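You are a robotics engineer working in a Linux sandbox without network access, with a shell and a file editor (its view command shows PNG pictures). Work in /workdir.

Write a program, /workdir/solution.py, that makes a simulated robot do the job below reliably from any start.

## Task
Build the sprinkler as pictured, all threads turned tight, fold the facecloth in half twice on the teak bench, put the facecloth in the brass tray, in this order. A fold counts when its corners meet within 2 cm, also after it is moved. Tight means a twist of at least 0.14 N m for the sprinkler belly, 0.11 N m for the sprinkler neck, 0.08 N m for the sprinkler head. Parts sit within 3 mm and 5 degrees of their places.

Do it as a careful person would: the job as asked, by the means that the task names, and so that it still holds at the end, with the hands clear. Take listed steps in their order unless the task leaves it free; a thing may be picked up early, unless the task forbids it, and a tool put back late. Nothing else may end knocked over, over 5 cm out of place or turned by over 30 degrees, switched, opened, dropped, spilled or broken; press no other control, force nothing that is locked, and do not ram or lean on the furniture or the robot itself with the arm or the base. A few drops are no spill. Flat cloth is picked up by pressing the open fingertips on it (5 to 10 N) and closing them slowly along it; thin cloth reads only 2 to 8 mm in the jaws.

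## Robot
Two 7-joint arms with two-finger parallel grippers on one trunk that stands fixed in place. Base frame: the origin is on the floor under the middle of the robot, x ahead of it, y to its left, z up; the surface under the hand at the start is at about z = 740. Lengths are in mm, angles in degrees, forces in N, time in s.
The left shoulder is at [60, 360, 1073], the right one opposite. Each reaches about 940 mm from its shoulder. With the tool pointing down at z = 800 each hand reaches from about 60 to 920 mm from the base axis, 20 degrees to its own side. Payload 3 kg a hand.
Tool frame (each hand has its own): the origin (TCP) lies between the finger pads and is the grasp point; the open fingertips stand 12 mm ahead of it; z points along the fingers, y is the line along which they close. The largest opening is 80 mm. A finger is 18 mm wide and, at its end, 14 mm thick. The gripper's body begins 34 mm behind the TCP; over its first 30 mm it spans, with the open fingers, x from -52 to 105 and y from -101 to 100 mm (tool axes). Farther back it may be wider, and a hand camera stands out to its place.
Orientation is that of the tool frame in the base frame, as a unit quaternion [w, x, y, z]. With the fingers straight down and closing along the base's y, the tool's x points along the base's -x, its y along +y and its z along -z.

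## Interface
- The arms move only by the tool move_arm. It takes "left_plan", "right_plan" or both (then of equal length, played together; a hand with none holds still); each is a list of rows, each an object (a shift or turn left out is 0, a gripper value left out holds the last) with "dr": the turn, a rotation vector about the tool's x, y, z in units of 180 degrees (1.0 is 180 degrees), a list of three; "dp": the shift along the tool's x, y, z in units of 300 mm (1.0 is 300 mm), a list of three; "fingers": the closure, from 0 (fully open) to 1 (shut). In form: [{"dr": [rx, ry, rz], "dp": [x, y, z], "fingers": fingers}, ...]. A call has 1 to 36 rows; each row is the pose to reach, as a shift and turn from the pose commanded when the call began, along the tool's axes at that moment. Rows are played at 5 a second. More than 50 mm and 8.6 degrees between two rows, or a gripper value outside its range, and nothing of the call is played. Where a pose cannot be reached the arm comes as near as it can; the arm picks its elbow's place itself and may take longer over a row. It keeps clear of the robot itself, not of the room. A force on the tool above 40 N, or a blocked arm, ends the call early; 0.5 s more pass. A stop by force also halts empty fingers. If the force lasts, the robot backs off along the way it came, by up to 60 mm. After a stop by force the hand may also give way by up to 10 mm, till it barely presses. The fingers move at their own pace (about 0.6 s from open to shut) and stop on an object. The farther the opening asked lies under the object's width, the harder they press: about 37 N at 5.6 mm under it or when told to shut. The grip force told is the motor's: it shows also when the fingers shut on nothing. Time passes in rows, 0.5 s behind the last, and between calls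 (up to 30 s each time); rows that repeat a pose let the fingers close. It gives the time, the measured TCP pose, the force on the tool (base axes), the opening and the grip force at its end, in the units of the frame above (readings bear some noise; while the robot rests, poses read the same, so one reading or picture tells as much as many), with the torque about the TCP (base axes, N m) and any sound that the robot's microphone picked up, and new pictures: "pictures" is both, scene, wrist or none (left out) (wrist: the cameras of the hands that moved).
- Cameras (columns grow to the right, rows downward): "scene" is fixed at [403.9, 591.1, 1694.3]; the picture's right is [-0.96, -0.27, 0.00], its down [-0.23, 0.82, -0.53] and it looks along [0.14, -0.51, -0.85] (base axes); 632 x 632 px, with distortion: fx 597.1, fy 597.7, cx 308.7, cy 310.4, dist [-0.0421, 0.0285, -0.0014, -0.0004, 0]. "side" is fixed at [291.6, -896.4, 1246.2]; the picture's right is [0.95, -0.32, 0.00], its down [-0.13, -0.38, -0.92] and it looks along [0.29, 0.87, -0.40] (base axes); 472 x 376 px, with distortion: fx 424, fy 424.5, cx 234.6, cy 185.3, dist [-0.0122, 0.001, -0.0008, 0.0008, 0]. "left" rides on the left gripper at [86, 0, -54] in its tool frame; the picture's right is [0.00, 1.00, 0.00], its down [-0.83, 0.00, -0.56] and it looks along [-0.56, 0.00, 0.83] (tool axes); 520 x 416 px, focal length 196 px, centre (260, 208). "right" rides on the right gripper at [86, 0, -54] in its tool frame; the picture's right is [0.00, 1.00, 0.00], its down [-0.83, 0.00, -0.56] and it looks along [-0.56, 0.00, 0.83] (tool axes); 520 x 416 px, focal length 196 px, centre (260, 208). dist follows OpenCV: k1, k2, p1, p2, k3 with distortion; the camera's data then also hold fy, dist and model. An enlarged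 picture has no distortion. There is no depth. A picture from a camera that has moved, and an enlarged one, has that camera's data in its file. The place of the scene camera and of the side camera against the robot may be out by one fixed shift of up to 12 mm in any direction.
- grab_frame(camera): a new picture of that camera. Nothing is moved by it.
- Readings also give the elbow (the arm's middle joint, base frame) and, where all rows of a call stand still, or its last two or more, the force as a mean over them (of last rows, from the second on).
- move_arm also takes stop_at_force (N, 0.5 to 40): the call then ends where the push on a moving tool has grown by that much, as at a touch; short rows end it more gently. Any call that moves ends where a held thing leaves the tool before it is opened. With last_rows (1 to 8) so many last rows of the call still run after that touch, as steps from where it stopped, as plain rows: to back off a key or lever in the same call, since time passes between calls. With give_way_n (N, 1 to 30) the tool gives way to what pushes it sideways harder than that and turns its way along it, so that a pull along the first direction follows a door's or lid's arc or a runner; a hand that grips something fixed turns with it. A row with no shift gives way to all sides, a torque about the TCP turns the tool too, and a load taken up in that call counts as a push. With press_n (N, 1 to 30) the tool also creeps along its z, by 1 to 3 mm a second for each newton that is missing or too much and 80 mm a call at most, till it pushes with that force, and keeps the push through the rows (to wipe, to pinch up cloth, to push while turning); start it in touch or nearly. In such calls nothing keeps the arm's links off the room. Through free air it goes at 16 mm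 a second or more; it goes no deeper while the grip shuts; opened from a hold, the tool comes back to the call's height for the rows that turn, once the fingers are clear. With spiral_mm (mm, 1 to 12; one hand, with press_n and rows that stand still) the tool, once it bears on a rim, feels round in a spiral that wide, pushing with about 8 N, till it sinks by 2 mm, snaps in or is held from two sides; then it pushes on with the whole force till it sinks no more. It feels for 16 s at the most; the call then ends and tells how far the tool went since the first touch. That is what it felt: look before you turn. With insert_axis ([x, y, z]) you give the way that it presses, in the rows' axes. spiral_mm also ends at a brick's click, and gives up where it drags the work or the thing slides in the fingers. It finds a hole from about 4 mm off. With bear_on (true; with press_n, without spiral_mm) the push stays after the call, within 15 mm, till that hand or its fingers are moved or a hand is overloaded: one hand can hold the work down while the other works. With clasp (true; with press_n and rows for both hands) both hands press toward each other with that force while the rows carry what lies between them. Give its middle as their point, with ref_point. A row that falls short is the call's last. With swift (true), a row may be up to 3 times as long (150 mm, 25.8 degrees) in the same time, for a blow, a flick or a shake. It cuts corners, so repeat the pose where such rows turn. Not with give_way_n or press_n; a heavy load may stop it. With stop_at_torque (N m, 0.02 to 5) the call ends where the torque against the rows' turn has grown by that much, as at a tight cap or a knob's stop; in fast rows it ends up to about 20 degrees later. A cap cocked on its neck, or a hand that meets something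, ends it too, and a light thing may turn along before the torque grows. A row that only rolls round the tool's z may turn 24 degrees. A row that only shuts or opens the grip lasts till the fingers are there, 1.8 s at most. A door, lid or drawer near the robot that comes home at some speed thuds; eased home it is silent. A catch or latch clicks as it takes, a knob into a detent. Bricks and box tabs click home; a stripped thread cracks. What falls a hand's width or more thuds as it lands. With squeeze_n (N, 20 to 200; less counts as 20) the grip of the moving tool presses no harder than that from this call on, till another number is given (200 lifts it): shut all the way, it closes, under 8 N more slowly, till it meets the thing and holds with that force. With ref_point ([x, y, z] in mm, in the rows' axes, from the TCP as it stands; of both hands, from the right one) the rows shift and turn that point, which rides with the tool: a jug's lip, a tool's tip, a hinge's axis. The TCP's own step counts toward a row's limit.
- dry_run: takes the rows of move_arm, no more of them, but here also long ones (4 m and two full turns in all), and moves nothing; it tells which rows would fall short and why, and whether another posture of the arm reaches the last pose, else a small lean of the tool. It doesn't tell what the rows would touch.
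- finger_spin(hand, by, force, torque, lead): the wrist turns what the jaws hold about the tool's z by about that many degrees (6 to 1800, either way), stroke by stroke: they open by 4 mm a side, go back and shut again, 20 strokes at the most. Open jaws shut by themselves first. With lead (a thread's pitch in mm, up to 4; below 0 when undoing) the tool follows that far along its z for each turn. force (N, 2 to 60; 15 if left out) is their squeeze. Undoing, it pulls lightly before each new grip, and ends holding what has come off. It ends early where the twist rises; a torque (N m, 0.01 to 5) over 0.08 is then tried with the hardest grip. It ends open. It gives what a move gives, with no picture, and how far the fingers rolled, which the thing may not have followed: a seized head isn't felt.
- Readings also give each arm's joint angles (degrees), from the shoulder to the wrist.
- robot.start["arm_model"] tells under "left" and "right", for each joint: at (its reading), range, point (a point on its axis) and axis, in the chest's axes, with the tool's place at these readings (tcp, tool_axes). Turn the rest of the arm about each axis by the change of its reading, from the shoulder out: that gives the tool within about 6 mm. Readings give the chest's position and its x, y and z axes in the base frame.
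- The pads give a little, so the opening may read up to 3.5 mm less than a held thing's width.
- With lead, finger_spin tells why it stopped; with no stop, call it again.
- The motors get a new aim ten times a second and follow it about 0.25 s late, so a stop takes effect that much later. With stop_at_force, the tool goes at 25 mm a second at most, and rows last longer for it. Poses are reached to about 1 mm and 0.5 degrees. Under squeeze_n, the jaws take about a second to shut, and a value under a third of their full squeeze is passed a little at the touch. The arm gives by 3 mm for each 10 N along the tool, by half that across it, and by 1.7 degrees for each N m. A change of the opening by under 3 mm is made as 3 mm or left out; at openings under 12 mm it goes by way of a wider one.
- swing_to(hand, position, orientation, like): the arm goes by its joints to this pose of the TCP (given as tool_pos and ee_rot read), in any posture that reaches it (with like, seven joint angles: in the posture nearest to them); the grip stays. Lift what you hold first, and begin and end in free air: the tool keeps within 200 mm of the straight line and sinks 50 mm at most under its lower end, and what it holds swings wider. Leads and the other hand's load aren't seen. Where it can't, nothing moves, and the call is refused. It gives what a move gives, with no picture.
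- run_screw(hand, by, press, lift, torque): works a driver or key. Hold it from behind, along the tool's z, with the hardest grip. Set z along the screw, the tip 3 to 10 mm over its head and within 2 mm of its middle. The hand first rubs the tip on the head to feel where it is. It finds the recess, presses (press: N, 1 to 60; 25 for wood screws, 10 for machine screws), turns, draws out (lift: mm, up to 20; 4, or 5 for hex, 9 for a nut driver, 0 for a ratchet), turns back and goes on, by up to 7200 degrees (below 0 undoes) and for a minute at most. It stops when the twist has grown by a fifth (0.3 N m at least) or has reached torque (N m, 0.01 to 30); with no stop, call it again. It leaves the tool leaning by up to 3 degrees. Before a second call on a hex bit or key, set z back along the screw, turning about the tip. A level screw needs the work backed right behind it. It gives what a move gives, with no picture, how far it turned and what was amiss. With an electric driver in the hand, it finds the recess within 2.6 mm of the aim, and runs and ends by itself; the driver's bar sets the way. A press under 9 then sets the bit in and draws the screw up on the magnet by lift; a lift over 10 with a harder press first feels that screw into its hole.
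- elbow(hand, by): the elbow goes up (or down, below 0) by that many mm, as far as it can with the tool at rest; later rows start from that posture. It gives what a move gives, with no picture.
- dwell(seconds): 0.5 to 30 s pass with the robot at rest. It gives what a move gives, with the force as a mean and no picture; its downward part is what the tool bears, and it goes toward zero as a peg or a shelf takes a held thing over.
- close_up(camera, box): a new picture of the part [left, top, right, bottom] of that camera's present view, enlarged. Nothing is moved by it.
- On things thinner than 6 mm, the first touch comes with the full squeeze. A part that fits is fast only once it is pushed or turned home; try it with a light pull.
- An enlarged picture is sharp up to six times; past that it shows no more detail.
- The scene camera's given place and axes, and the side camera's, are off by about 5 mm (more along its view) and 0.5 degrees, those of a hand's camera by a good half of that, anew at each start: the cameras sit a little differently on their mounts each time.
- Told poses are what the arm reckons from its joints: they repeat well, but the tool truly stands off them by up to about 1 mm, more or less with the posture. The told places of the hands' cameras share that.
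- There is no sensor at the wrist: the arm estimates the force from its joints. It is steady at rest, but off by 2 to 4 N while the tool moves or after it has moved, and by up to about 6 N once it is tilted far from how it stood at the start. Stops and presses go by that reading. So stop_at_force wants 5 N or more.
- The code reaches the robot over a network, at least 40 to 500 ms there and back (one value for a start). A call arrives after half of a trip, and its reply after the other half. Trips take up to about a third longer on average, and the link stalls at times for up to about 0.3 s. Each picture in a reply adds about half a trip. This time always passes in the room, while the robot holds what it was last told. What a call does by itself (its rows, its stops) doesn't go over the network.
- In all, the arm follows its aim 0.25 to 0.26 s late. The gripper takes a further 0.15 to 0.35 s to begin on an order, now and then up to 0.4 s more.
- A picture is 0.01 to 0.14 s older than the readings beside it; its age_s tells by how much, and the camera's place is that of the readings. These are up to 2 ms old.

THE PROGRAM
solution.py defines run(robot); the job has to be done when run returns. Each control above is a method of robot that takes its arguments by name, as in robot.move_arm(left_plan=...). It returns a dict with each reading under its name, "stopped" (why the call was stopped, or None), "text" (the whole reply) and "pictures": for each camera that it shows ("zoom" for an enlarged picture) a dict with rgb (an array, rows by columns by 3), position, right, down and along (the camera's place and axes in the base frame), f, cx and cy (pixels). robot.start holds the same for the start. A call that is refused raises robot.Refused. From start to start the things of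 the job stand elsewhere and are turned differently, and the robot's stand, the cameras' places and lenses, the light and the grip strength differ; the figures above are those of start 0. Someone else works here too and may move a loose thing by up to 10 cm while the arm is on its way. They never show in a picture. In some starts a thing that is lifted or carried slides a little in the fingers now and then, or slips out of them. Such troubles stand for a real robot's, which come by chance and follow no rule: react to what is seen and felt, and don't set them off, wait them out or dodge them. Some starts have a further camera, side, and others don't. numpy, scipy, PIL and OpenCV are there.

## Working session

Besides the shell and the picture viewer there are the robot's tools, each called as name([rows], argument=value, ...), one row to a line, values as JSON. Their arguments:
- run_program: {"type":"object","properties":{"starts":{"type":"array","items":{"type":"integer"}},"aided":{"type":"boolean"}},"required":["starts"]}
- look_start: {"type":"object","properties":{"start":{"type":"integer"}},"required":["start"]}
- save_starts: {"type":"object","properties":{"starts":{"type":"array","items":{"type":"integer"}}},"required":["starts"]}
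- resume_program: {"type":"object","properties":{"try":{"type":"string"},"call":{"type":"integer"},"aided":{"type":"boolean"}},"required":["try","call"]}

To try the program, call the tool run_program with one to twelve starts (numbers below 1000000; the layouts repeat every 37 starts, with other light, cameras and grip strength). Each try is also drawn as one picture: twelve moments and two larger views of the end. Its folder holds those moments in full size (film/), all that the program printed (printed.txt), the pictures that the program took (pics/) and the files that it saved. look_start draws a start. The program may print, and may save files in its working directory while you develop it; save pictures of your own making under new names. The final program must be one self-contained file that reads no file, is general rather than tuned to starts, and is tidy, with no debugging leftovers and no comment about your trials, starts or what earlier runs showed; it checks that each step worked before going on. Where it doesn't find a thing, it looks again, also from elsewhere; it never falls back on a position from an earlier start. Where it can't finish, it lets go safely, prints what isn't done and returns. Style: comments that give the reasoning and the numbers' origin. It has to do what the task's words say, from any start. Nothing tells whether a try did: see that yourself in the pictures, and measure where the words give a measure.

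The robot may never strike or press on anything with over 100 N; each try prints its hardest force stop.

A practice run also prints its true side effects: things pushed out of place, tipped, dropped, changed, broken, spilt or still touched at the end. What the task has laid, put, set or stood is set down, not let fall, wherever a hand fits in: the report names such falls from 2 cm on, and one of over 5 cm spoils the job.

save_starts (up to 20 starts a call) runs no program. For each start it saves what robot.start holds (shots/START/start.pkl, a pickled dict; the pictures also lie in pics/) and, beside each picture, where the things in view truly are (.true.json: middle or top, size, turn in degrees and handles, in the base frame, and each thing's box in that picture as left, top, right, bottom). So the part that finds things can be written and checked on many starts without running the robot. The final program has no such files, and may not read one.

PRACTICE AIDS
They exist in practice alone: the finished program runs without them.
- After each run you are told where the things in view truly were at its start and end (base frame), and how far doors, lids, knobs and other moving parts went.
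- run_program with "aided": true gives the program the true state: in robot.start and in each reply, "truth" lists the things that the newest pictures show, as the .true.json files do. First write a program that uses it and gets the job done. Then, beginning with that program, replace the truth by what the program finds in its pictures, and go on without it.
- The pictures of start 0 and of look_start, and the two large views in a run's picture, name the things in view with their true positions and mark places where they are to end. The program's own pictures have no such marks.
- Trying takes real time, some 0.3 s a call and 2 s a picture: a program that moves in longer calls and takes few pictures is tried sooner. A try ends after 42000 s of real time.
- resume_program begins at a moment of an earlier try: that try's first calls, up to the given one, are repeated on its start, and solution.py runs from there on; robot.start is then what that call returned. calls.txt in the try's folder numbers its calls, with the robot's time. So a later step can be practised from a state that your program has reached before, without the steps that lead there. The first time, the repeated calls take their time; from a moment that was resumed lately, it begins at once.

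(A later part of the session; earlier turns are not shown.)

```bash
cd /workdir && cat src/75_fold.py
```

```text
# ---------------------------------------------------------------- folding the facecloth
# Every pinch is made at a corner that lies flat on the bench. Drawn along by one corner, the cloth
# trails the opposite one. Spread between those two and laid down, it shows the other two. Spread
# by a long edge and laid down, it has the other long edge straight; taken up by that, it is laid
# down again and folded back on itself. The right hand alone makes the second fold.
PARK = {hand: pose_at(SHOULDER[hand] + [530, 0, 20]) for hand in HANDS}
STRIP_YAW, TRAIL_YAW = -20.0, -35.0  # slanted, so that the right arm reaches past the left hand
REACH = (350.0, 770.0)  # from shoulder to wrist, with 30 mm to spare at the elbow's two ends
# A pinch: the jaws' opening, how far in from the edge it is made, its tilt and push, and the
# widths that the jaws then read. The inner finger stands on the cloth; the tilt brings the outer
# one down beside it, where it pushes the edges of all layers up. With both fingers on the cloth
# and close together, only the top layer is gathered.
Pinch = namedtuple('Pinch', 'opening inset tilt push least most')
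TOPMOST = Pinch(40, 0, 0, 7, 1.5, 30)
LOOSE = Pinch(50, 21, 3, 8, 3.3, 28)
SINGLE = Pinch(44, 18, 3, 8, 3.3, 9)
FROM_CORNER = 14.0  # along the edge; the 18 mm finger then stands fully on the cloth
NEAR_FINGER, FAR_FINGER = 1, -1  # of the right hand, as it stands across the folded cloth


class Scoop:
    """A grasp of all layers at the end of the folded cloth that does not shift them on each other.

    The inner fingertip stands still on the pile. The outer finger slides along the bench and turns
    the end up against it; to keep that finger down, the hand tilts as the jaws begin to close.
    """
    ACROSS = 24.0  # from the open edge: the nearer to the corners, the better they stay together

    def __init__(self, layers, opening, least, most):
        self.least, self.most = least, most  # what the jaws then read
        self.pile = 4 * layers + 0.5  # a layer is about 4 mm thick under a finger
        self.inset = opening - 5  # of the inner fingertip; the outer one starts beside the edge
        self.openings = np.linspace(opening, self.pile + 0.5, int((opening - self.pile - 0.5) / 3.5) + 1)
        self.tilts = np.degrees(np.arcsin(self.pile / (np.maximum(self.openings, 0.6 * opening) + 14)))

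    def pose(self, edge, along, height, finger, step=-1, tilt=None):
        """The pose that has this fingertip there at a step of the closing, tilted as then or as given."""
        pose = pose_at((0, 0, 0), edge.yaw + 90, 0, finger * (self.tilts[step] if tilt is None else tilt))
        tip = axes_of(pose) @ [0, finger * self.openings[step] / 2, 12]
        return shifted(pose, edge.at(along, self.ACROSS, height) - tip)

    def poses(self, edge, along, height, finger, tilt=None):
        return np.array([self.pose(edge, along, height, finger, step, tilt) for step in range(len(self.openings))])


# A layer reads about 3.7 mm in the jaws, and up to half as much again if it is doubled there.
DOUBLE, FOURFOLD = Scoop(2, 50, 7, 14), Scoop(4, 66, 11, 24)
TUNE = dict(land=38, aside=-5, high=22, tilt=0.0, drop=14, swing=9, along=-6, near=26, far=39)
ELBOW_OUT = [-79, 47, 92, 137, -60, 71, -18]  # a posture of the right arm, over the pad


def leaned(hand, pose, least=0, level=False):
    """The pose, leant toward the shoulder, or away from it, as far as the arm needs to reach it.

    If the fingertips are to stay level with each other, it is leant about their line only.
    """
    away = heading(arm_heading(hand, pose) - pose[3])
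    way = np.r_[0, 0, 0, 0, -np.sign(away[0]), 0] if level else np.r_[0, 0, 0, 0, -away[0], away[1]]
    leanings = [pose + lean * way for lean in sorted(range(-20, 26 if level else 32, 2), key=lambda lean: abs(lean - least))]
    stretches = np.array([norm(backed(leaning, WRIST_BACK)[:3] - SHOULDER[hand]) for leaning in leanings])
    return leanings[np.abs(stretches - stretches.clip(*REACH)).argmin()]


class Folder:
    """Folds the facecloth twice between the tray and the bench's right end, and lays it in the tray."""

    def __init__(self, arms, eyes, room):
        self.arms, self.eyes, self.room = arms, eyes, room
        self.front, self.end = room.layout.front, room.layout.wall - BENCH_LENGTH
        self.calibrated = False
        self.attempt = 0
        self.free_corner = (np.zeros(3), np.inf)  # about where, and within what, a single corner lies
        self.hang = np.ones(2)  # how far the cloth hangs from each hand, as a share of what it should

    def fold(self):
        """Returns whether the cloth lies folded in the tray. After a mishap it starts afresh."""
        for self.attempt in range(12):
            try:
                probe('done', (self, self.put_in_tray(self.fold_across(self.fold_lengthwise(self.spread_out())))))
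                return True
            except Mishap as mishap:
                print(f'Facecloth: {mishap}.')
        return False

    def spread_out(self):
        """Gets the cloth from any state to hang from both hands by a long edge. Returns their span."""
        self.let_go()
        if not self.calibrated:
            self.calibrate()
        self.find_tray()
        for _ in range(3):
            if self.draw_out():
                break
        else:
            raise Mishap('no corner came free')
        self.take_diagonal()
        return self.take_long_edge()

    def holds(self, hand):
        return TOPMOST.least < self.arms.width(hand) < TOPMOST.most - 2

    def go(self, hand, pose, opening=None):
        travel(self.arms, self.room, hand, pose, opening)

    def calibrate(self):
        """Measures how the right camera sits on its hand, with the sprinkler as the mark."""
        stack = self.room.parts['foot']
        spot = at_height(stack.centre + [-60, -260, 0], 1060)
        views = []
        for turn in (-25, 25):
            self.go('right', pose_at(spot, bearing(stack.centre - spot) + turn), WIDE_OPEN)
            views.append(self.eyes.closer('right', stack.envelope(18)))
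        mount = np.zeros(6)
        align(views, stack, (0, 0, 0, 0), (12, 8, 6, 4, 3, 2, 1.5, 1, 0.7, 0.7), mount)
        log('  mount right', mount[:3], np.degrees(mount[3:]), edge_support(views, stack))
        if edge_support(views, stack) > SURE:  # else the told place, some 3 mm off, has to do
            self.eyes.mount['right'] = mount
        self.calibrated = True

    def pinch(self, hand, pose, inward, pinch):
        """Presses the open fingertips on the cloth and closes them. Returns whether they hold it.

        `pose` stands on the cloth's edge; `inward` is the bearing from there into the cloth.
        """
        arms, inward = self.arms, heading(inward)
        side = np.sign(axes_of(pose)[:, 1] @ inward)
        pose = at_height(pose, BENCH + 16) + np.r_[pinch.inset * inward, 0, 0, side * pinch.tilt]
        pose = leaned(hand, pose, level=True)
        # The tray is light: a finger that hooks its rim would drag it away.
        tips = pose[:3] + np.linspace(-1, 1, 9)[:, None] * (pinch.opening / 2 + 14) * inward
        check(np.abs(self.room.layout.tray.outside(tips)).min() > 12, "it lies too near the tray's rim")
        arms.move(hand, at_height(pose, BENCH + 80), opening=pinch.opening)
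        arms.feel(hand, shifted(pose, UP * pinch.opening / 2 * np.sin(np.radians(pinch.tilt))))
        arms.grip([hand], pinch.opening, press_n=pinch.push)
        pressed = arms.pose(hand)[2] - BENCH
        for _ in range(3):  # a fold that shifts between the jaws ends the call early
            width = min(arms.width(hand), pinch.opening)
            openings = np.r_[np.linspace(width, 0, int(width / 5) + 1), [0] * 4]
            if arms.play({hand: [{'fingers': closure(opening)} for opening in openings]}, press_n=pinch.push):
                break
        log('  pinched', hand, pinch.opening, 'z', pressed, arms.pose(hand)[2] - BENCH, 'w', arms.width(hand), 'lean', pose[4])
        if pinch.least < arms.width(hand) < pinch.most:
            return True
        self.release([hand], pinch.opening)
        return False

    def release(self, hands, opening):
        """Opens the jaws slowly, and rises slowly till the cloth has slid off the fingers."""
        arms = self.arms
        arms.open_slowly(hands, opening, 7)
        arms.glide({hand: [shifted(arms.pose(hand), UP * rise) for rise in (35, 110)] for hand in hands}, stride=15)

    def let_go(self):
        """Sets down what the hands hold, and parks the left one."""
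        arms = self.arms
        self.hang[:] = 1
        holding = [hand for hand in HANDS if self.holds(hand)]
        if holding:
            arms.glide({hand: [at_height(arms.pose(hand), min(arms.pose(hand)[2], BENCH + 60))] for hand in holding},
                       stride=15)
            self.release(holding, 48)
        for hand, aside in (('right', -60), ('left', 60)):  # up and apart, as far as they get
            pose = shifted(arms.pose(hand), [0, aside * (arms.pose(hand)[2] < 1000), 0])
            arms.glide({hand: [leaned(hand, at_height(pose, max(pose[2], BENCH + 200)))]})
        self.park_left()

    def park_left(self):
        # Dodging the right arm, the left elbow may have sunk; drawn back so, it would meet the wall.
        self.arms.raise_elbow('left')
        self.go('left', PARK['left'], WIDE_OPEN)
        straighten(self.arms, self.room, 'left', 25)

    def strip_edge(self):
        """Where the open edge of the first fold is to lie: as far left as the tray lets it."""
        start = np.array([max(self.front + 75, 395), 0, 0])  # nearer, the right arm is too bent
        edge = Edge(start, start + heading(STRIP_YAW))
        past = ((self.room.layout.tray.corners() - edge.start) @ edge.axes[1]).max() + 42
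        start = edge.start + [0, past / edge.axes[1, 1], 0]
        return Edge(start, start + CLOTH_LONG * edge.axes[0])

    def trail_line(self):
        """The line that the cloth is drawn along: its sides then stay off the tray."""
        edge = self.strip_edge()
        start = edge.at(0, 45 + max(110 - self.room.layout.tray.outside(edge.at(0, 45)), 0))
        return Edge(start, start + 420 * heading(TRAIL_YAW))

    def corner_near(self, hand, spot, reach, ways):
        square = Oblong(spot, 0, (2 * reach + 80,) * 2)
        chart = Chart(spot - reach - 45, spot + reach + 45, 1.5)
        return find_corner(self.eyes.closer(hand, square.corners()), chart,
                           norm(chart.points(BENCH) - spot) < reach, ways)

    def take_corner(self, hand, corner, yaws):
        """Pinches a corner, closing square to one of its edges. Returns it, or None.

        Of the four yaws that do so, each try takes the one nearest to its entry in `yaws`.
        """
        for wished in yaws:
            yaw = wished + (corner.way + 90 - wished) % 90 - 45
            self.arms.move(hand, leaned(hand, pose_at(corner.tip + UP * 100, yaw), level=True), opening=WIDE_OPEN)
            corner = self.corner_near(hand, corner.tip, 30, corner.way + np.arange(-21, 22, 3))
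            probe('corner', corner)
            if corner.clear < 0.5:
                return None
            inward, along = sorted(corner.way + np.array([135, 225]), key=lambda way: abs(heading(way) @ heading(yaw)))
            yaw += (inward - yaw) % 180 - 90
            if self.pinch(hand, pose_at(corner.tip + FROM_CORNER * heading(along), yaw), inward, LOOSE):
                return corner
        return None

    def find_heap(self):
        """Looks at the cloth from above. Returns the picture, a chart, and on that the cloth and
        the places where the jaws can come down."""
        straighten(self.arms, self.room, 'right', 25)  # drawing the cloth out winds it up by much
        aside = heading(137 * self.attempt) * min(15 * self.attempt, 30)
        self.go('right', pose_at(np.array([self.front + 300, self.end + 230, 1100]) + aside, pitch=15), WIDE_OPEN)
        view = self.eyes.whole('right')
        chart = Chart((self.front - 40, self.end - 150), (self.front + 640, self.end + 720), 1.5)
        points = chart.points(BENCH)
        heap = largest_patch(chart.draw([view], pink_measure, BENCH + 10) > 0.2)
        check(heap.sum() > 3000, 'the cloth was not seen')
        # The jaws must come down within reach, on the bench or in the tray, not astride its rim.
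        out = norm(points - at_height(SHOULDER['right'], BENCH))
        level = np.abs(self.room.layout.tray.outside(points)) > 40
        return view, chart, heap, level & (points[..., 0] > self.front + 25) & (290 < out) & (out < 800)

    def pick_up(self):
        """Lifts the cloth by a corner, and returns that; or else by its top layer, so that it falls open."""
        view, chart, heap, level = self.find_heap()
        points = chart.points(BENCH)
        (spot, reach), self.free_corner = self.free_corner, (np.zeros(3), 0)
        if spot is None:  # the end that trailed
            spot = points[heap][(points[heap] @ heading(TRAIL_YAW)).argmin()]
        near_pink = ndimage.distance_transform_edt(~heap) * chart.step < 45  # the hem is not pink
        corner = find_corner(view, chart, level & near_pink & (norm(points - spot) < reach),
                             range(-180, 180, 6), white=0.5 * np.isinf(reach))
        log('  heap', heap.sum(), corner.tip, corner.way, corner.clear, 'reach', reach)
        if corner.clear > 0.6:
            # With its camera outside the corner, the hand has its body over the least cloth.
            yaw = np.clip(wrap(corner.way + 180 - 45) + 45, -40, 130)
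            self.go('right', leaned('right', pose_at(corner.tip + UP * 170, yaw)))
            corner = self.take_corner('right', corner, (yaw, yaw + 90 * np.sign(45.5 - yaw)))
        else:
            corner = None
        if not corner:
            self.take_top_layer(chart, heap, level)
        # Rising over the heap's middle takes the cloth up without dragging it about.
        pose = self.arms.pose('right')
        over = [leaned('right', pose_at(at_height((points[heap].mean(0) + pose[:3]) / 2, z), pose[3]))
                for z in (1000, 1180, 1260)]
        self.arms.move('right', *over, stride=25)
        return corner

    def take_top_layer(self, chart, heap, level):
        points, depth = chart.points(BENCH), ndimage.distance_transform_edt(heap) * level * chart.step
        # Held off its middle, the cloth hangs with one corner lower than the rest.
        inner = points[depth >= min(32, 0.8 * depth.max())]
        for k, opening in enumerate((40, 40, 50, 60)):
            spot = inner[(inner @ heading(TRAIL_YAW + 180 + 40 * ((self.attempt + k + 1) % 3 - 1))).argmax()]
            yaw = 70 - 45 * ((self.attempt + k) % 3)
            self.go('right', leaned('right', pose_at(spot + UP * 170, yaw)))
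            if self.pinch('right', pose_at(spot, yaw), yaw + 90, TOPMOST._replace(opening=opening)):
                return
        raise Mishap('the pinches missed it')
< truncated lines 267-275 >
...ches at a slant and is drawn on, lest it tuck under.
        arms.move('right', *[leaned('right', pose_at(line.at(along, 0, height), yaw)) for along, height in (
            (-110, 490), (60, 415), (230, 330), (350, 250), (410, 190))], stride=20)
        check(self.holds('right'), 'it slipped from the hand')
        if not corner:
            arms.move('right', leaned('right', pose_at(line.at(470, 50, 90), yaw)), stride=20)
            probe('drawn', line)
            self.let_go()
            self.free_corner = (None, 45)
        return bool(corner)

    def take_diagonal(self):
        """The left hand takes the corner that trails."""
        arms, line = self.arms, self.trail_line()
        arms.raise_elbow('right')
        # The left hand comes in low and leaning back, under the right elbow.
        self.go('left', leaned('left', pose_at(line.at(0, -220, 200), line.yaw), 20), WIDE_OPEN)
        arms.move('left', leaned('left', pose_at(line.at(0, -20, 190), line.yaw), 20))
        corner = self.corner_near('left', line.at(70, 30), 150, line.yaw + 180 + np.arange(-70, 71, 5))
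        log('  trailing', (corner.tip - line.start) @ line.axes.T, corner.way - line.yaw - 180, corner.clear, 'yaw', arms.pose('right')[3])
        probe('trail', line)
        check(corner.clear > 0.5, 'no corner trailed')
        self.free_corner = (corner.tip, 60)
        check(norm((arms.pose('right')[:3] - corner.tip)[:2]) > 290, 'it did not hang by a corner')
        check(self.take_corner('left', corner, (-45, -45, -80)), 'the pinches missed the trailing corner')
        self.free_corner = (corner.tip, 0)

    def both(self, edge, span, *stations, lean_above=190):
        """Ways for both hands, a span apart along an edge, through (across, height) stations."""
        ways = {hand: [] for hand in HANDS}
        for across, height in stations:
            half = np.sqrt(span ** 2 - np.ptp(height * self.hang) ** 2) / 2
            for hand, side, share in zip(HANDS, (-1, 1), self.hang):
                pose = pose_at(edge.at(edge.length / 2 + side * half, across, height * share), edge.yaw + 90 * (side + 1))
                # Held high, the left hand leans back to keep out of the right arm's way.
                ways[hand].append(leaned(hand, pose, 18 * (hand == 'left' and height > lean_above)))
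        return ways

    def span(self):
        return norm((self.arms.pose('left') - self.arms.pose('right'))[:3])

    def carry_both(self, edge, span, *stations, stride=20, **options):
        self.arms.move_all(self.both(edge, span, *stations, **options), stride=stride)
        check(all(map(self.holds, HANDS)), 'it slipped from a hand')

    def take_long_edge(self):
        """Lays the cloth down from its diagonal, changes the right hand to the next corner and
        spreads the long edge that this gives. Returns the hands' span."""
        arms, line = self.arms, self.trail_line()
        span = line.length  # the diagonal less the two pinches; on the bias the cloth stretches easily
        arms.move('left', leaned('left', shifted(arms.pose('left'), UP * 70), 10), stride=20)
        self.carry_both(line, span, (-40, 300), (-125, 280))
        # The two free corners hang 200 mm under the diagonal, each a third of the way from one end.
        self.carry_both(line, span, (-115, 235), (-50, 205), (35, 165), (100, 110), (110, 55), lean_above=0)
        self.release(['right'], 48)
        straighten(arms, self.room, 'right', 60)  # wound up, the arm would come to meet the left one
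        arms.move('right', leaned('right', pose_at(line.at(255, -20, 170), 180)), opening=WIDE_OPEN)
        corner = self.corner_near('right', line.at(300, -60), 100, line.yaw + 80 + np.arange(-35, 36, 5))
        stripe = stripe_shown(self.eyes.whole('right'), corner)
        log('  third', (corner.tip - line.start) @ line.axes.T, corner.way - line.yaw - 80, corner.clear, 'stripe', stripe)
        probe('third', line)
        check(corner.clear > 0.6, 'no third corner was seen')
        if stripe < 0.03:
            # The other half would hook over the edge. Hung by that half's corner, it falls the other way.
            self.free_corner = (line.at(120, -30), 90)
            raise Mishap('its halves fell the wrong way round')
        check(self.take_corner('right', corner, (165, 165, 120)), 'the pinches missed the third corner')
        arms.move('right', leaned('right', shifted(arms.pose('right'), UP * 80)), stride=20)
        edge = self.strip_edge()
        self.carry_both(edge, min(self.span(), 330), (40, 330))
        taut = not arms.glide(self.both(edge, 410, (40, 330)), stride=1.5, stop_at_force=6)
        log('  stretched', taut, self.span(), [arms.width(hand) for hand in HANDS])
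        probe('stretched', edge)
        check(taut and self.span() > 320, 'the hands did not hold a long edge')
        return self.span() - 8

    def find_tail(self, least_clear=0.945, slack=12):
        """The trailing edge, or None if it is not straight; and how clear its two corners are.

        A corner that is tucked under is blunt, and it makes the edge shorter.
        """
        edge = self.strip_edge()
        near, far = [self.corner_near(hand, edge.at(along + 10, 25), 75, edge.yaw + way + np.arange(-30, 31, 3))
                     for hand, along, way in (('left', 0, 135), ('right', CLOTH_LONG, 45))]
        tail, clear = Edge(near.tip, far.tip), np.array([near.clear, far.clear])
        log('  tail', (near.tip - edge.start) @ edge.axes.T, (far.tip - edge.start) @ edge.axes.T, tail.length,
            near.way - tail.yaw - 135, far.way - tail.yaw - 45, near.clear, far.clear, 'hang', self.hang)
        probe('tail', tail)
        return tail if clear.min() > least_clear and abs(tail.length - CLOTH_LONG) < slack else None, clear

    def lay_tail(self, span):
        """Draws the hanging cloth down to the right till its lower edge lies straight. Returns that."""
        edge = self.strip_edge()
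        for _ in range(5):
            # Set down steeply, the edge would tuck under; so it touches at a slant and is drawn on.
            self.carry_both(edge, span, (-25, 305), (-25, 288), stride=15)
            drawn = 115 + 25 * (self.hang.min() < 1)  # a lower hand must go farther to draw as much
            self.carry_both(edge, span, (0, 268), (60, 246), (drawn, 205), (drawn + 15, 130), stride=25)
            tail, clear = self.find_tail()
            if tail:
                return tail
            self.carry_both(edge, span, (80, 230), (20, 305))
            # Where the jaws have gathered more cloth, the corner hangs higher and touches too late.
            self.hang[clear.argmin()] -= 0.11
        raise Mishap('its edge did not come to lie straight')

    def change_edges(self, span):
        """Lets the held edge go and takes the cloth up by the straight one. Returns the new span."""
        arms, edge = self.arms, self.strip_edge()
        # Let go this far out, the upper part falls clear of the edge.
        self.carry_both(edge, span, (195, 100), (200, 55))
        self.release(HANDS, SINGLE.opening)
        self.hang[:] = 1
        for _ in range(4):
            arms.move_all(self.both(edge, CLOTH_LONG - 2 * FROM_CORNER, (90, 160)))
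            tail = self.find_tail(0.9, 15)[0]
            check(tail, 'its edge did not stay straight')
            span = tail.length - 2 * FROM_CORNER
            arms.move_all(self.both(tail, span, (0, 100)))
            if self.pinch('left', pose_at(tail.at(FROM_CORNER, 0), tail.yaw), tail.yaw - 90, SINGLE):
                if self.pinch('right', pose_at(tail.at(FROM_CORNER + span, 0), tail.yaw + 180), tail.yaw - 90, SINGLE):
                    self.carry_both(tail, span - 2, (45, 60), (70, 200), (15, 305))
                    return span - 2
                self.release(['left'], SINGLE.opening)
        raise Mishap('the pinches missed its corners')

    def fold_lengthwise(self, span):
        """Lays one long edge on the other. Returns the lower one."""
        self.lay_tail(span)
        for _ in range(4):  # only pinches made on a straight edge hold the cloth truly enough
            span = self.change_edges(span)
            tail = self.lay_tail(span)
            if self.hang.min() == 1 and abs(tail.yaw - STRIP_YAW) < 2.5:
                break
        else:
            raise Mishap('it did not hang evenly')
        # Let go just over the lower layer, the pinched rim flips out 26 mm beyond the jaws. The
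        # upper layer is laid a little toward the robot: in the second fold it has the shorter way.
        aim = Edge(tail.at(TUNE['along'], TUNE['near']), tail.at(tail.length + TUNE['along'], TUNE['far']))
        self.carry_both(aim, span, (25, 65), (0, 38), (0, 26), stride=10)
        probe('laid', tail)
        self.release(HANDS, SINGLE.opening)
        self.arms.move('left', leaned('left', pose_at(tail.at(FROM_CORNER, -170, 280), tail.yaw), 10))
        self.park_left()
        self.inspect(tail, 2)
        return tail

    def inspect(self, edge, layers, floor=0.0):
        """Looks straight down on the folded cloth. Returns its open edge, if the layers match."""
        length, width = 2 * CLOTH_LONG / layers, CLOTH_SHORT / 2
        self.arms.move('right', pose_at(edge.at(length / 4 + 100, width / 2, 190), edge.yaw + 90, 10), opening=WIDE_OPEN)
        view = self.eyes.closer('right', edge.at([-40, length + 40], [[-40], [width + 40]]).reshape(-1, 3))
        corners = measure_piece(view, edge, length, width, floor + layers * CLOTH_THICK)
        lengths, widths = corners[[1, 3], 0] - corners[[0, 2], 0], corners[2:, 1] - corners[:2, 1]
        # A layer that lies off its place makes the outline longer or wider by about as much.
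        check(np.abs(lengths - length).max() < 20 and np.abs(widths - width).max() < 15, 'its layers did not match')
        return Edge(edge.at(*corners[0]), edge.at(*corners[1]))

    def scoop_up(self, scoop, edge, along, finger):
        """Scoops with the inner fingertip this far along an edge."""
        arms, poses = self.arms, scoop.poses(edge, along, scoop.pile, finger)
        arms.move('right', shifted(poses[0], UP * 60), opening=scoop.openings[0])
        arms.feel('right', shifted(poses[0], UP))
        arms.grip(['right'], scoop.openings[0], press_n=10)
        poses += arms.pose('right') - poses[0]
        # The jaws are slower than the arm, so their orders run a row ahead.
        openings = np.r_[scoop.openings[1:], scoop.pile - 3.5, scoop.pile - 7.5, [0] * 4]
        rows = arms.rows('right', np.vstack([poses[:1], poses, poses[[-1] * 4]]))
        if not arms.play({'right': [{**row, 'fingers': closure(opening)} for row, opening in zip(rows, openings)]},
                         press_n=10):
            arms.grip(['right'], 0)
        log('  pinched right', scoop.openings[0], 'z', poses[0][2] - BENCH, arms.pose('right')[2] - poses[-1][2], 'w', arms.width('right'), 'q6', arms.joints('right')[5])
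        probe('scooped', edge)
        if not scoop.least < arms.width('right') < scoop.most:
            self.let_down(scoop, scoop.poses(edge, along, scoop.pile + 5, finger))
            raise Mishap('the scoop missed a layer')

    def let_down(self, scoop, poses):
        """Goes through the poses of a scoop backward, which lays the end flat again, and rises."""
        arms, poses = self.arms, poses[::-1]
        arms.move('right', poses[0], stride=12)
        rows = arms.rows('right', np.vstack([poses[:1], poses, poses[-1:]]))
        openings = np.r_[scoop.openings[-2::-1], [scoop.openings[0]] * 3]
        arms.play({'right': [{**row, 'fingers': closure(opening)} for row, opening in zip(rows, openings)]})
        arms.move('right', shifted(poses[-1], UP * 35), pose_at(poses[-1][:3] + UP * 100, poses[-1][3]), stride=15)

    def fold_across(self, strip):
        """Lays the strip's far end on its near end. Returns the open edge of the pad."""
        self.arms.swing('right', ELBOW_OUT)
        self.scoop_up(DOUBLE, strip, strip.length - DOUBLE.inset, NEAR_FINGER)
        # The end goes over in an arch, a little lower than would pull at the fold.
        self.arms.move('right', DOUBLE.pose(strip, strip.length - DOUBLE.inset - 15, 48, NEAR_FINGER),
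                       DOUBLE.pose(strip, strip.length / 2, 138, FAR_FINGER, tilt=0), stride=12)
        probe('arch', strip)
        pad = Edge(strip.at(0, TUNE['aside']), strip.at(CLOTH_LONG / 2, TUNE['aside']))
        self.arms.move('right', DOUBLE.pose(pad, TUNE['land'] + 30, 63, FAR_FINGER, tilt=TUNE['tilt']), stride=12)
        check(self.holds('right'), 'it slipped from the hand')
        self.let_down(DOUBLE, DOUBLE.poses(pad, TUNE['land'], TUNE['high'], FAR_FINGER, tilt=TUNE['tilt']))
        return self.inspect(pad, 4)

    def find_tray(self):
        layout = self.room.layout
        self.go('right', pose_at(at_height(layout.tray.centre, 1060) + [0, -80, 0], 70), WIDE_OPEN)
        layout.tray = find_tray([self.eyes.whole('right')])
        probe('tray', layout.tray)
        return layout.tray

    def put_in_tray(self, pad):
        """Takes the pad by its open end, which keeps the corners together, and lays it in the tray."""
        tray, floor, inset = self.find_tray(), TRAY_FLOOR - BENCH, FOURFOLD.inset
        self.go('right', pose_at(pad.at(150, 70, 190), pad.yaw + 90))
        # This near the shoulder the forearm would line up with the fingers, and the wrist lose a joint.
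        self.arms.swing('right', ELBOW_OUT)
        log('  swung', self.arms.joints('right'), self.arms.pose('right'))
        pad = self.inspect(pad, 4)
        self.scoop_up(FOURFOLD, pad, inset, FAR_FINGER)

        def carry(edge, *stations, stride):
            self.arms.move('right', *[FOURFOLD.pose(edge, *station, FAR_FINGER) for station in stations], stride=stride)
            check(self.holds('right'), 'it slipped from the hand')

        # The far corner hangs 180 mm under the jaws; the pad is peeled off and laid on at a slant.
        carry(pad, (inset + 12, 55), (163, 182), (183, 222), stride=12)
        probe('lifted', pad)
        start = tray.centre + np.array([-pad.length, CLOTH_SHORT / 2]) / 2 @ tray.axes
        # Held off its middle, the pad hangs askew, and lands turned to the left by 9 degrees.
        line = Edge(start, start + heading(tray.yaw - TUNE['swing']))
        carry(line, (233, 242), (233, 212), stride=25)
        carry(line, (223, 182), (173, 142), stride=15)
        carry(line, (inset + 40, floor + 75), stride=12)
        # Tilted the other way, the jaws let the lowest layer fall open before it touches the floor.
        self.let_down(FOURFOLD, FOURFOLD.poses(line, inset + 5, floor + FOURFOLD.pile + TUNE['drop'], FAR_FINGER, -22))
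        pad = self.inspect(Edge(start, start + tray.axes[0]), 4, floor)
        outline = pad.at([0, pad.length], [[0], [CLOTH_SHORT / 2]])
        check(self.find_tray().outside(outline).max() < -5, "it lay on the tray's rim")
        return pad
```

```bash
cd /workdir && sed -n 262,278p src/75_fold.py; cat src/70_cloth.py; cat src/00_head.py
```

```text
            yaw = 70 - 45 * ((self.attempt + k) % 3)
            self.go('right', leaned('right', pose_at(spot + UP * 170, yaw)))
            if self.pinch('right', pose_at(spot, yaw), yaw + 90, TOPMOST._replace(opening=opening)):
                return
        raise Mishap('the pinches missed it')

    def draw_out(self):
        """Takes the cloth up and draws it down along the trail line. Returns whether it is held by a corner."""
        arms, line = self.arms, self.trail_line()
        corner = self.pick_up()
        # With the held corner pointing the way, the opposite one hangs behind and comes down flat.
        yaw = np.clip(wrap(arms.pose('right')[3] + line.yaw + 10 - corner.way - 40) + 40, -85, 170) if corner else 55
        arms.move('right', pose_at(line.at(-130, 0, 520), yaw), stride=25, turn=6)
        # That corner hangs some 460 mm down. It touches at a slant and is drawn on, lest it tuck under.
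        arms.move('right', *[leaned('right', pose_at(line.at(along, 0, height), yaw)) for along, height in (
            (-110, 490), (60, 415), (230, 330), (350, 250), (410, 190))], stride=20)
        check(self.holds('right'), 'it slipped from the hand')


# ---------------------------------------------------------------- the facecloth in pictures
CLOTH_LONG, CLOTH_SHORT, CLOTH_THICK = 397.0, 280.0, 5.0  # measured from pictures
HEM_HUE = np.array([-0.22, 0.33])

Corner = namedtuple('Corner', 'tip way clear')  # `way` is the bearing that the tip points along


def cloth_measure(view):
    """Above 0 on the cloth, pink or white; below 0 on teak, brass, the floor and the green table."""
    red, blue = tint(view).transpose(2, 0, 1)
    return np.clip(np.minimum(blue - 0.22 - 0.55 * np.maximum(red + 0.1, 0), red + 0.36) / 0.035, -1, 1)


def pink_measure(view):
    """Above 0 on the pink alone, even against the red floor; 0 where glare leaves no hue."""
    red, blue = view.hue.transpose(2, 0, 1)
    pink = np.clip(np.minimum(red + blue - 0.28, 2 * blue + 0.25) / 0.12, -1, 1)
    return np.where(view.rgb[..., 0] > 250, np.maximum(pink, 0), pink)


def largest_patch(mask):
    labels = ndimage.label(ndimage.binary_opening(mask, iterations=2))[0]
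    return labels == np.bincount(labels.ravel(), minlength=2)[1:].argmax() + 1


def wedge(first, last, size):
    """Weights, on a grid of 1.5 mm, just inside and just outside the angle between two bearings."""
    near = Chart([-45] * 2, [46] * 2, 1.5).points(0.0)
    outside = (near @ np.transpose([heading(first - 90), heading(last + 90)])).max(-1)
    weight = np.abs(outside) * np.exp(-0.5 * ((outside / 3.5) ** 2 + (norm(near) / size) ** 2))
    return [np.float32(part / part.sum()) for part in (weight * (outside < 0), weight * (outside > 0))]


def find_corner(view, chart, allowed, ways, white=0.0):
    """The clearest right angle in the outline of cloth that lies flat on the bench.

    `white` is the weight given to a white hem in the corner: a fold can look like a corner too.
    """
    level = BENCH + CLOTH_THICK / 2
    drawn = chart.draw([view], cloth_measure, level)
    hem = chart.draw([view], lambda view: likeness(tint(view), HEM_HUE), level)
    corners = []
    for way in ways:
        inner, outer = wedge(way + 135, way + 225, 22)
        clear = cv2.filter2D(drawn, -1, (inner - outer) / 2)
        score = allowed * (clear + white * cv2.filter2D(hem, -1, inner)) / (1 + white / 2)
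        i, j = np.unravel_index(score.argmax(), score.shape)
        corners.append(Corner(np.array([chart.x[i], chart.y[j], BENCH]), way, score[i, j]))
    return max(corners, key=lambda corner: corner.clear)


class Edge:
    """A straight edge on the bench, with axes along it, across it to its right, and up."""

    def __init__(self, start, end):
        self.start, self.length = at_height(start, BENCH), norm((end - start)[:2])
        self.yaw = bearing(end - start)
        self.axes = np.array([heading(self.yaw), heading(self.yaw - 90), UP])

    def at(self, along, across, height=0.0):
        return self.start + np.stack(np.broadcast_arrays(along, across, height), -1) @ self.axes


def stripe_shown(view, corner):
    """How much white shows in the middle of the long edge that runs off to a corner's left.

    The stripe ends there, unless another part of the cloth lies over it.
    """
    edge = Edge(corner.tip, corner.tip + heading(corner.way + 135))
    pixels = view.project(edge.at(*np.mgrid[155:235, -45:-2], CLOTH_THICK))
    return (sample(np.float32(likeness(tint(view), HEM_HUE)), pixels) * view.shows(pixels)).mean()


def measure_piece(view, edge, length, width, height):
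    """The four corners of the folded cloth that lies along an edge, if it fills them and is smooth.

    The corners come as (along, across): both on the edge's own side, then both on the other.
    """
    along, across = np.mgrid[-50:length + 50:1.0, -50:width + 50:1.0]
    pixels = view.project(edge.at(along, across, height))
    cloth = sample(np.float32(cloth_measure(view)), pixels) * view.shows(pixels) > 0
    # Past the bench's edge the robot's grey foot may show; it has the hem's hue but is darker.
    red = sample(view.rgb[..., 0].copy(), pixels)
    cloth = largest_patch(cloth & (red > 0.62 * np.percentile(red * cloth, 80)))
    check(cloth.sum() > length * width / 2, 'it was not where it had been laid')
    cells = np.c_[along[cloth], across[cloth]]
    corners = []
    for way in np.array([(-1, -1), (1, -1), (-1, 1), (1, 1)]):
        # Each corner is where the two edges near it meet; its very tip may be round.
        outward = cells * way
        near = outward[(outward > outward[outward.sum(1).argmax()] - 45).all(1)]
        corners.append(np.percentile(near, 99, axis=0) * way)
    corners = np.array(corners)
    # Over a smooth top the shading changes by under 3 % in a mm; at a flap's edge, by over 6 %.
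    # The white stripe across the cloth's middle is left out.
    shading = np.hypot(*np.gradient(cv2.GaussianBlur(sample(view.light, pixels), (0, 0), 1.5)))
    inside = ndimage.distance_transform_edt(ndimage.binary_fill_holes(cloth)) > 35
    rough = np.percentile(shading[inside & (np.abs(along - CLOTH_LONG / 2) > 30)], 99)
    full = len(cells) / cv2.contourArea(np.float32(corners[[0, 1, 3, 2]]))
    log('  piece', corners, full, 'L', corners[[1, 3], 0] - corners[[0, 2], 0], 'W', corners[2:, 1] - corners[:2, 1], 'rough', rough * 100)
    probe('piece', edge)
    check(full > 0.93 and rough < 0.045, 'a part of it had turned over')
    return corners
"""Builds the sprinkler, folds the facecloth twice and lays it in the brass tray.

Lengths are in mm, angles in degrees, forces in N, all in the robot's base frame.
"""
import contextlib
import copy
import itertools
from collections import namedtuple

import cv2
import numpy as np
from scipy import ndimage, optimize, spatial
from scipy.spatial.transform import Rotation

BENCH = 740.0  # height of the bench top, as the task gives it
UP = np.array([0.0, 0.0, 1.0])


class Mishap(Exception):
    """A step did not turn out as planned; the caller looks again and has another go."""


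def check(condition, otherwise):
    if not condition:
        raise Mishap(otherwise)


# ---------------------------------------------------------------- geometry
# A pose is [x, y, z, yaw, pitch, roll]. With all angles 0 the fingers point down, close along
# the base's y, and the hand's camera is on the robot's side. Yaw is the hand's heading; it is
# never wrapped, so that it also tells how far the wrist is wound. A positive pitch leans the
# hand's body toward its heading and raises the camera.
FINGERS_DOWN = np.diag([-1.0, 1.0, -1.0])


def pose_at(point, yaw=0.0, pitch=0.0, roll=0.0):
    return np.array([*point, yaw, pitch, roll], float)


def axes_of(pose):
    """The tool's x, y and z as columns; also for an array of poses."""
    return Rotation.from_euler('ZYX', pose[..., 3:], degrees=True).as_matrix() @ FINGERS_DOWN


def shifted(pose, shift):
    return pose + np.r_[shift, 0.0, 0.0, 0.0]


def backed(pose, distance):
    """The pose drawn back along its own fingers."""
    return shifted(pose, -distance * axes_of(pose)[:, 2])


def at_height(thing, z):
    """A point or a pose, brought to another height."""
    return np.r_[thing[:2], z, thing[3:]]


def norm(v):
    return np.linalg.norm(v, axis=-1)


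def unit(v):
    return v / np.maximum(norm(v), 1e-9)[..., None]


def heading(degrees):
    angle = np.radians(degrees)
    return np.stack([np.cos(angle), np.sin(angle), 0 * angle], -1)


def bearing(v):
    return np.degrees(np.arctan2(v[1], v[0]))


def wrap(degrees):
    return (degrees + 180) % 360 - 180


def steps_through(ways, stride=40.0, turn=8.0):
    """Cuts the legs between waypoints into even steps. Each waypoint has one pose a hand."""
    steps = []
    for a, b in zip(ways, ways[1:]):
        d = np.atleast_2d(b - a)
        count = int(np.ceil(max(norm(d[:, :3]).max() / stride,
                                (norm(d[:, 3:5]) + np.abs(d[:, 5])).max() / turn, 1)))
        steps += [a + (b - a) * k / count for k in range(1, count + 1)]
    return np.array(steps)
```

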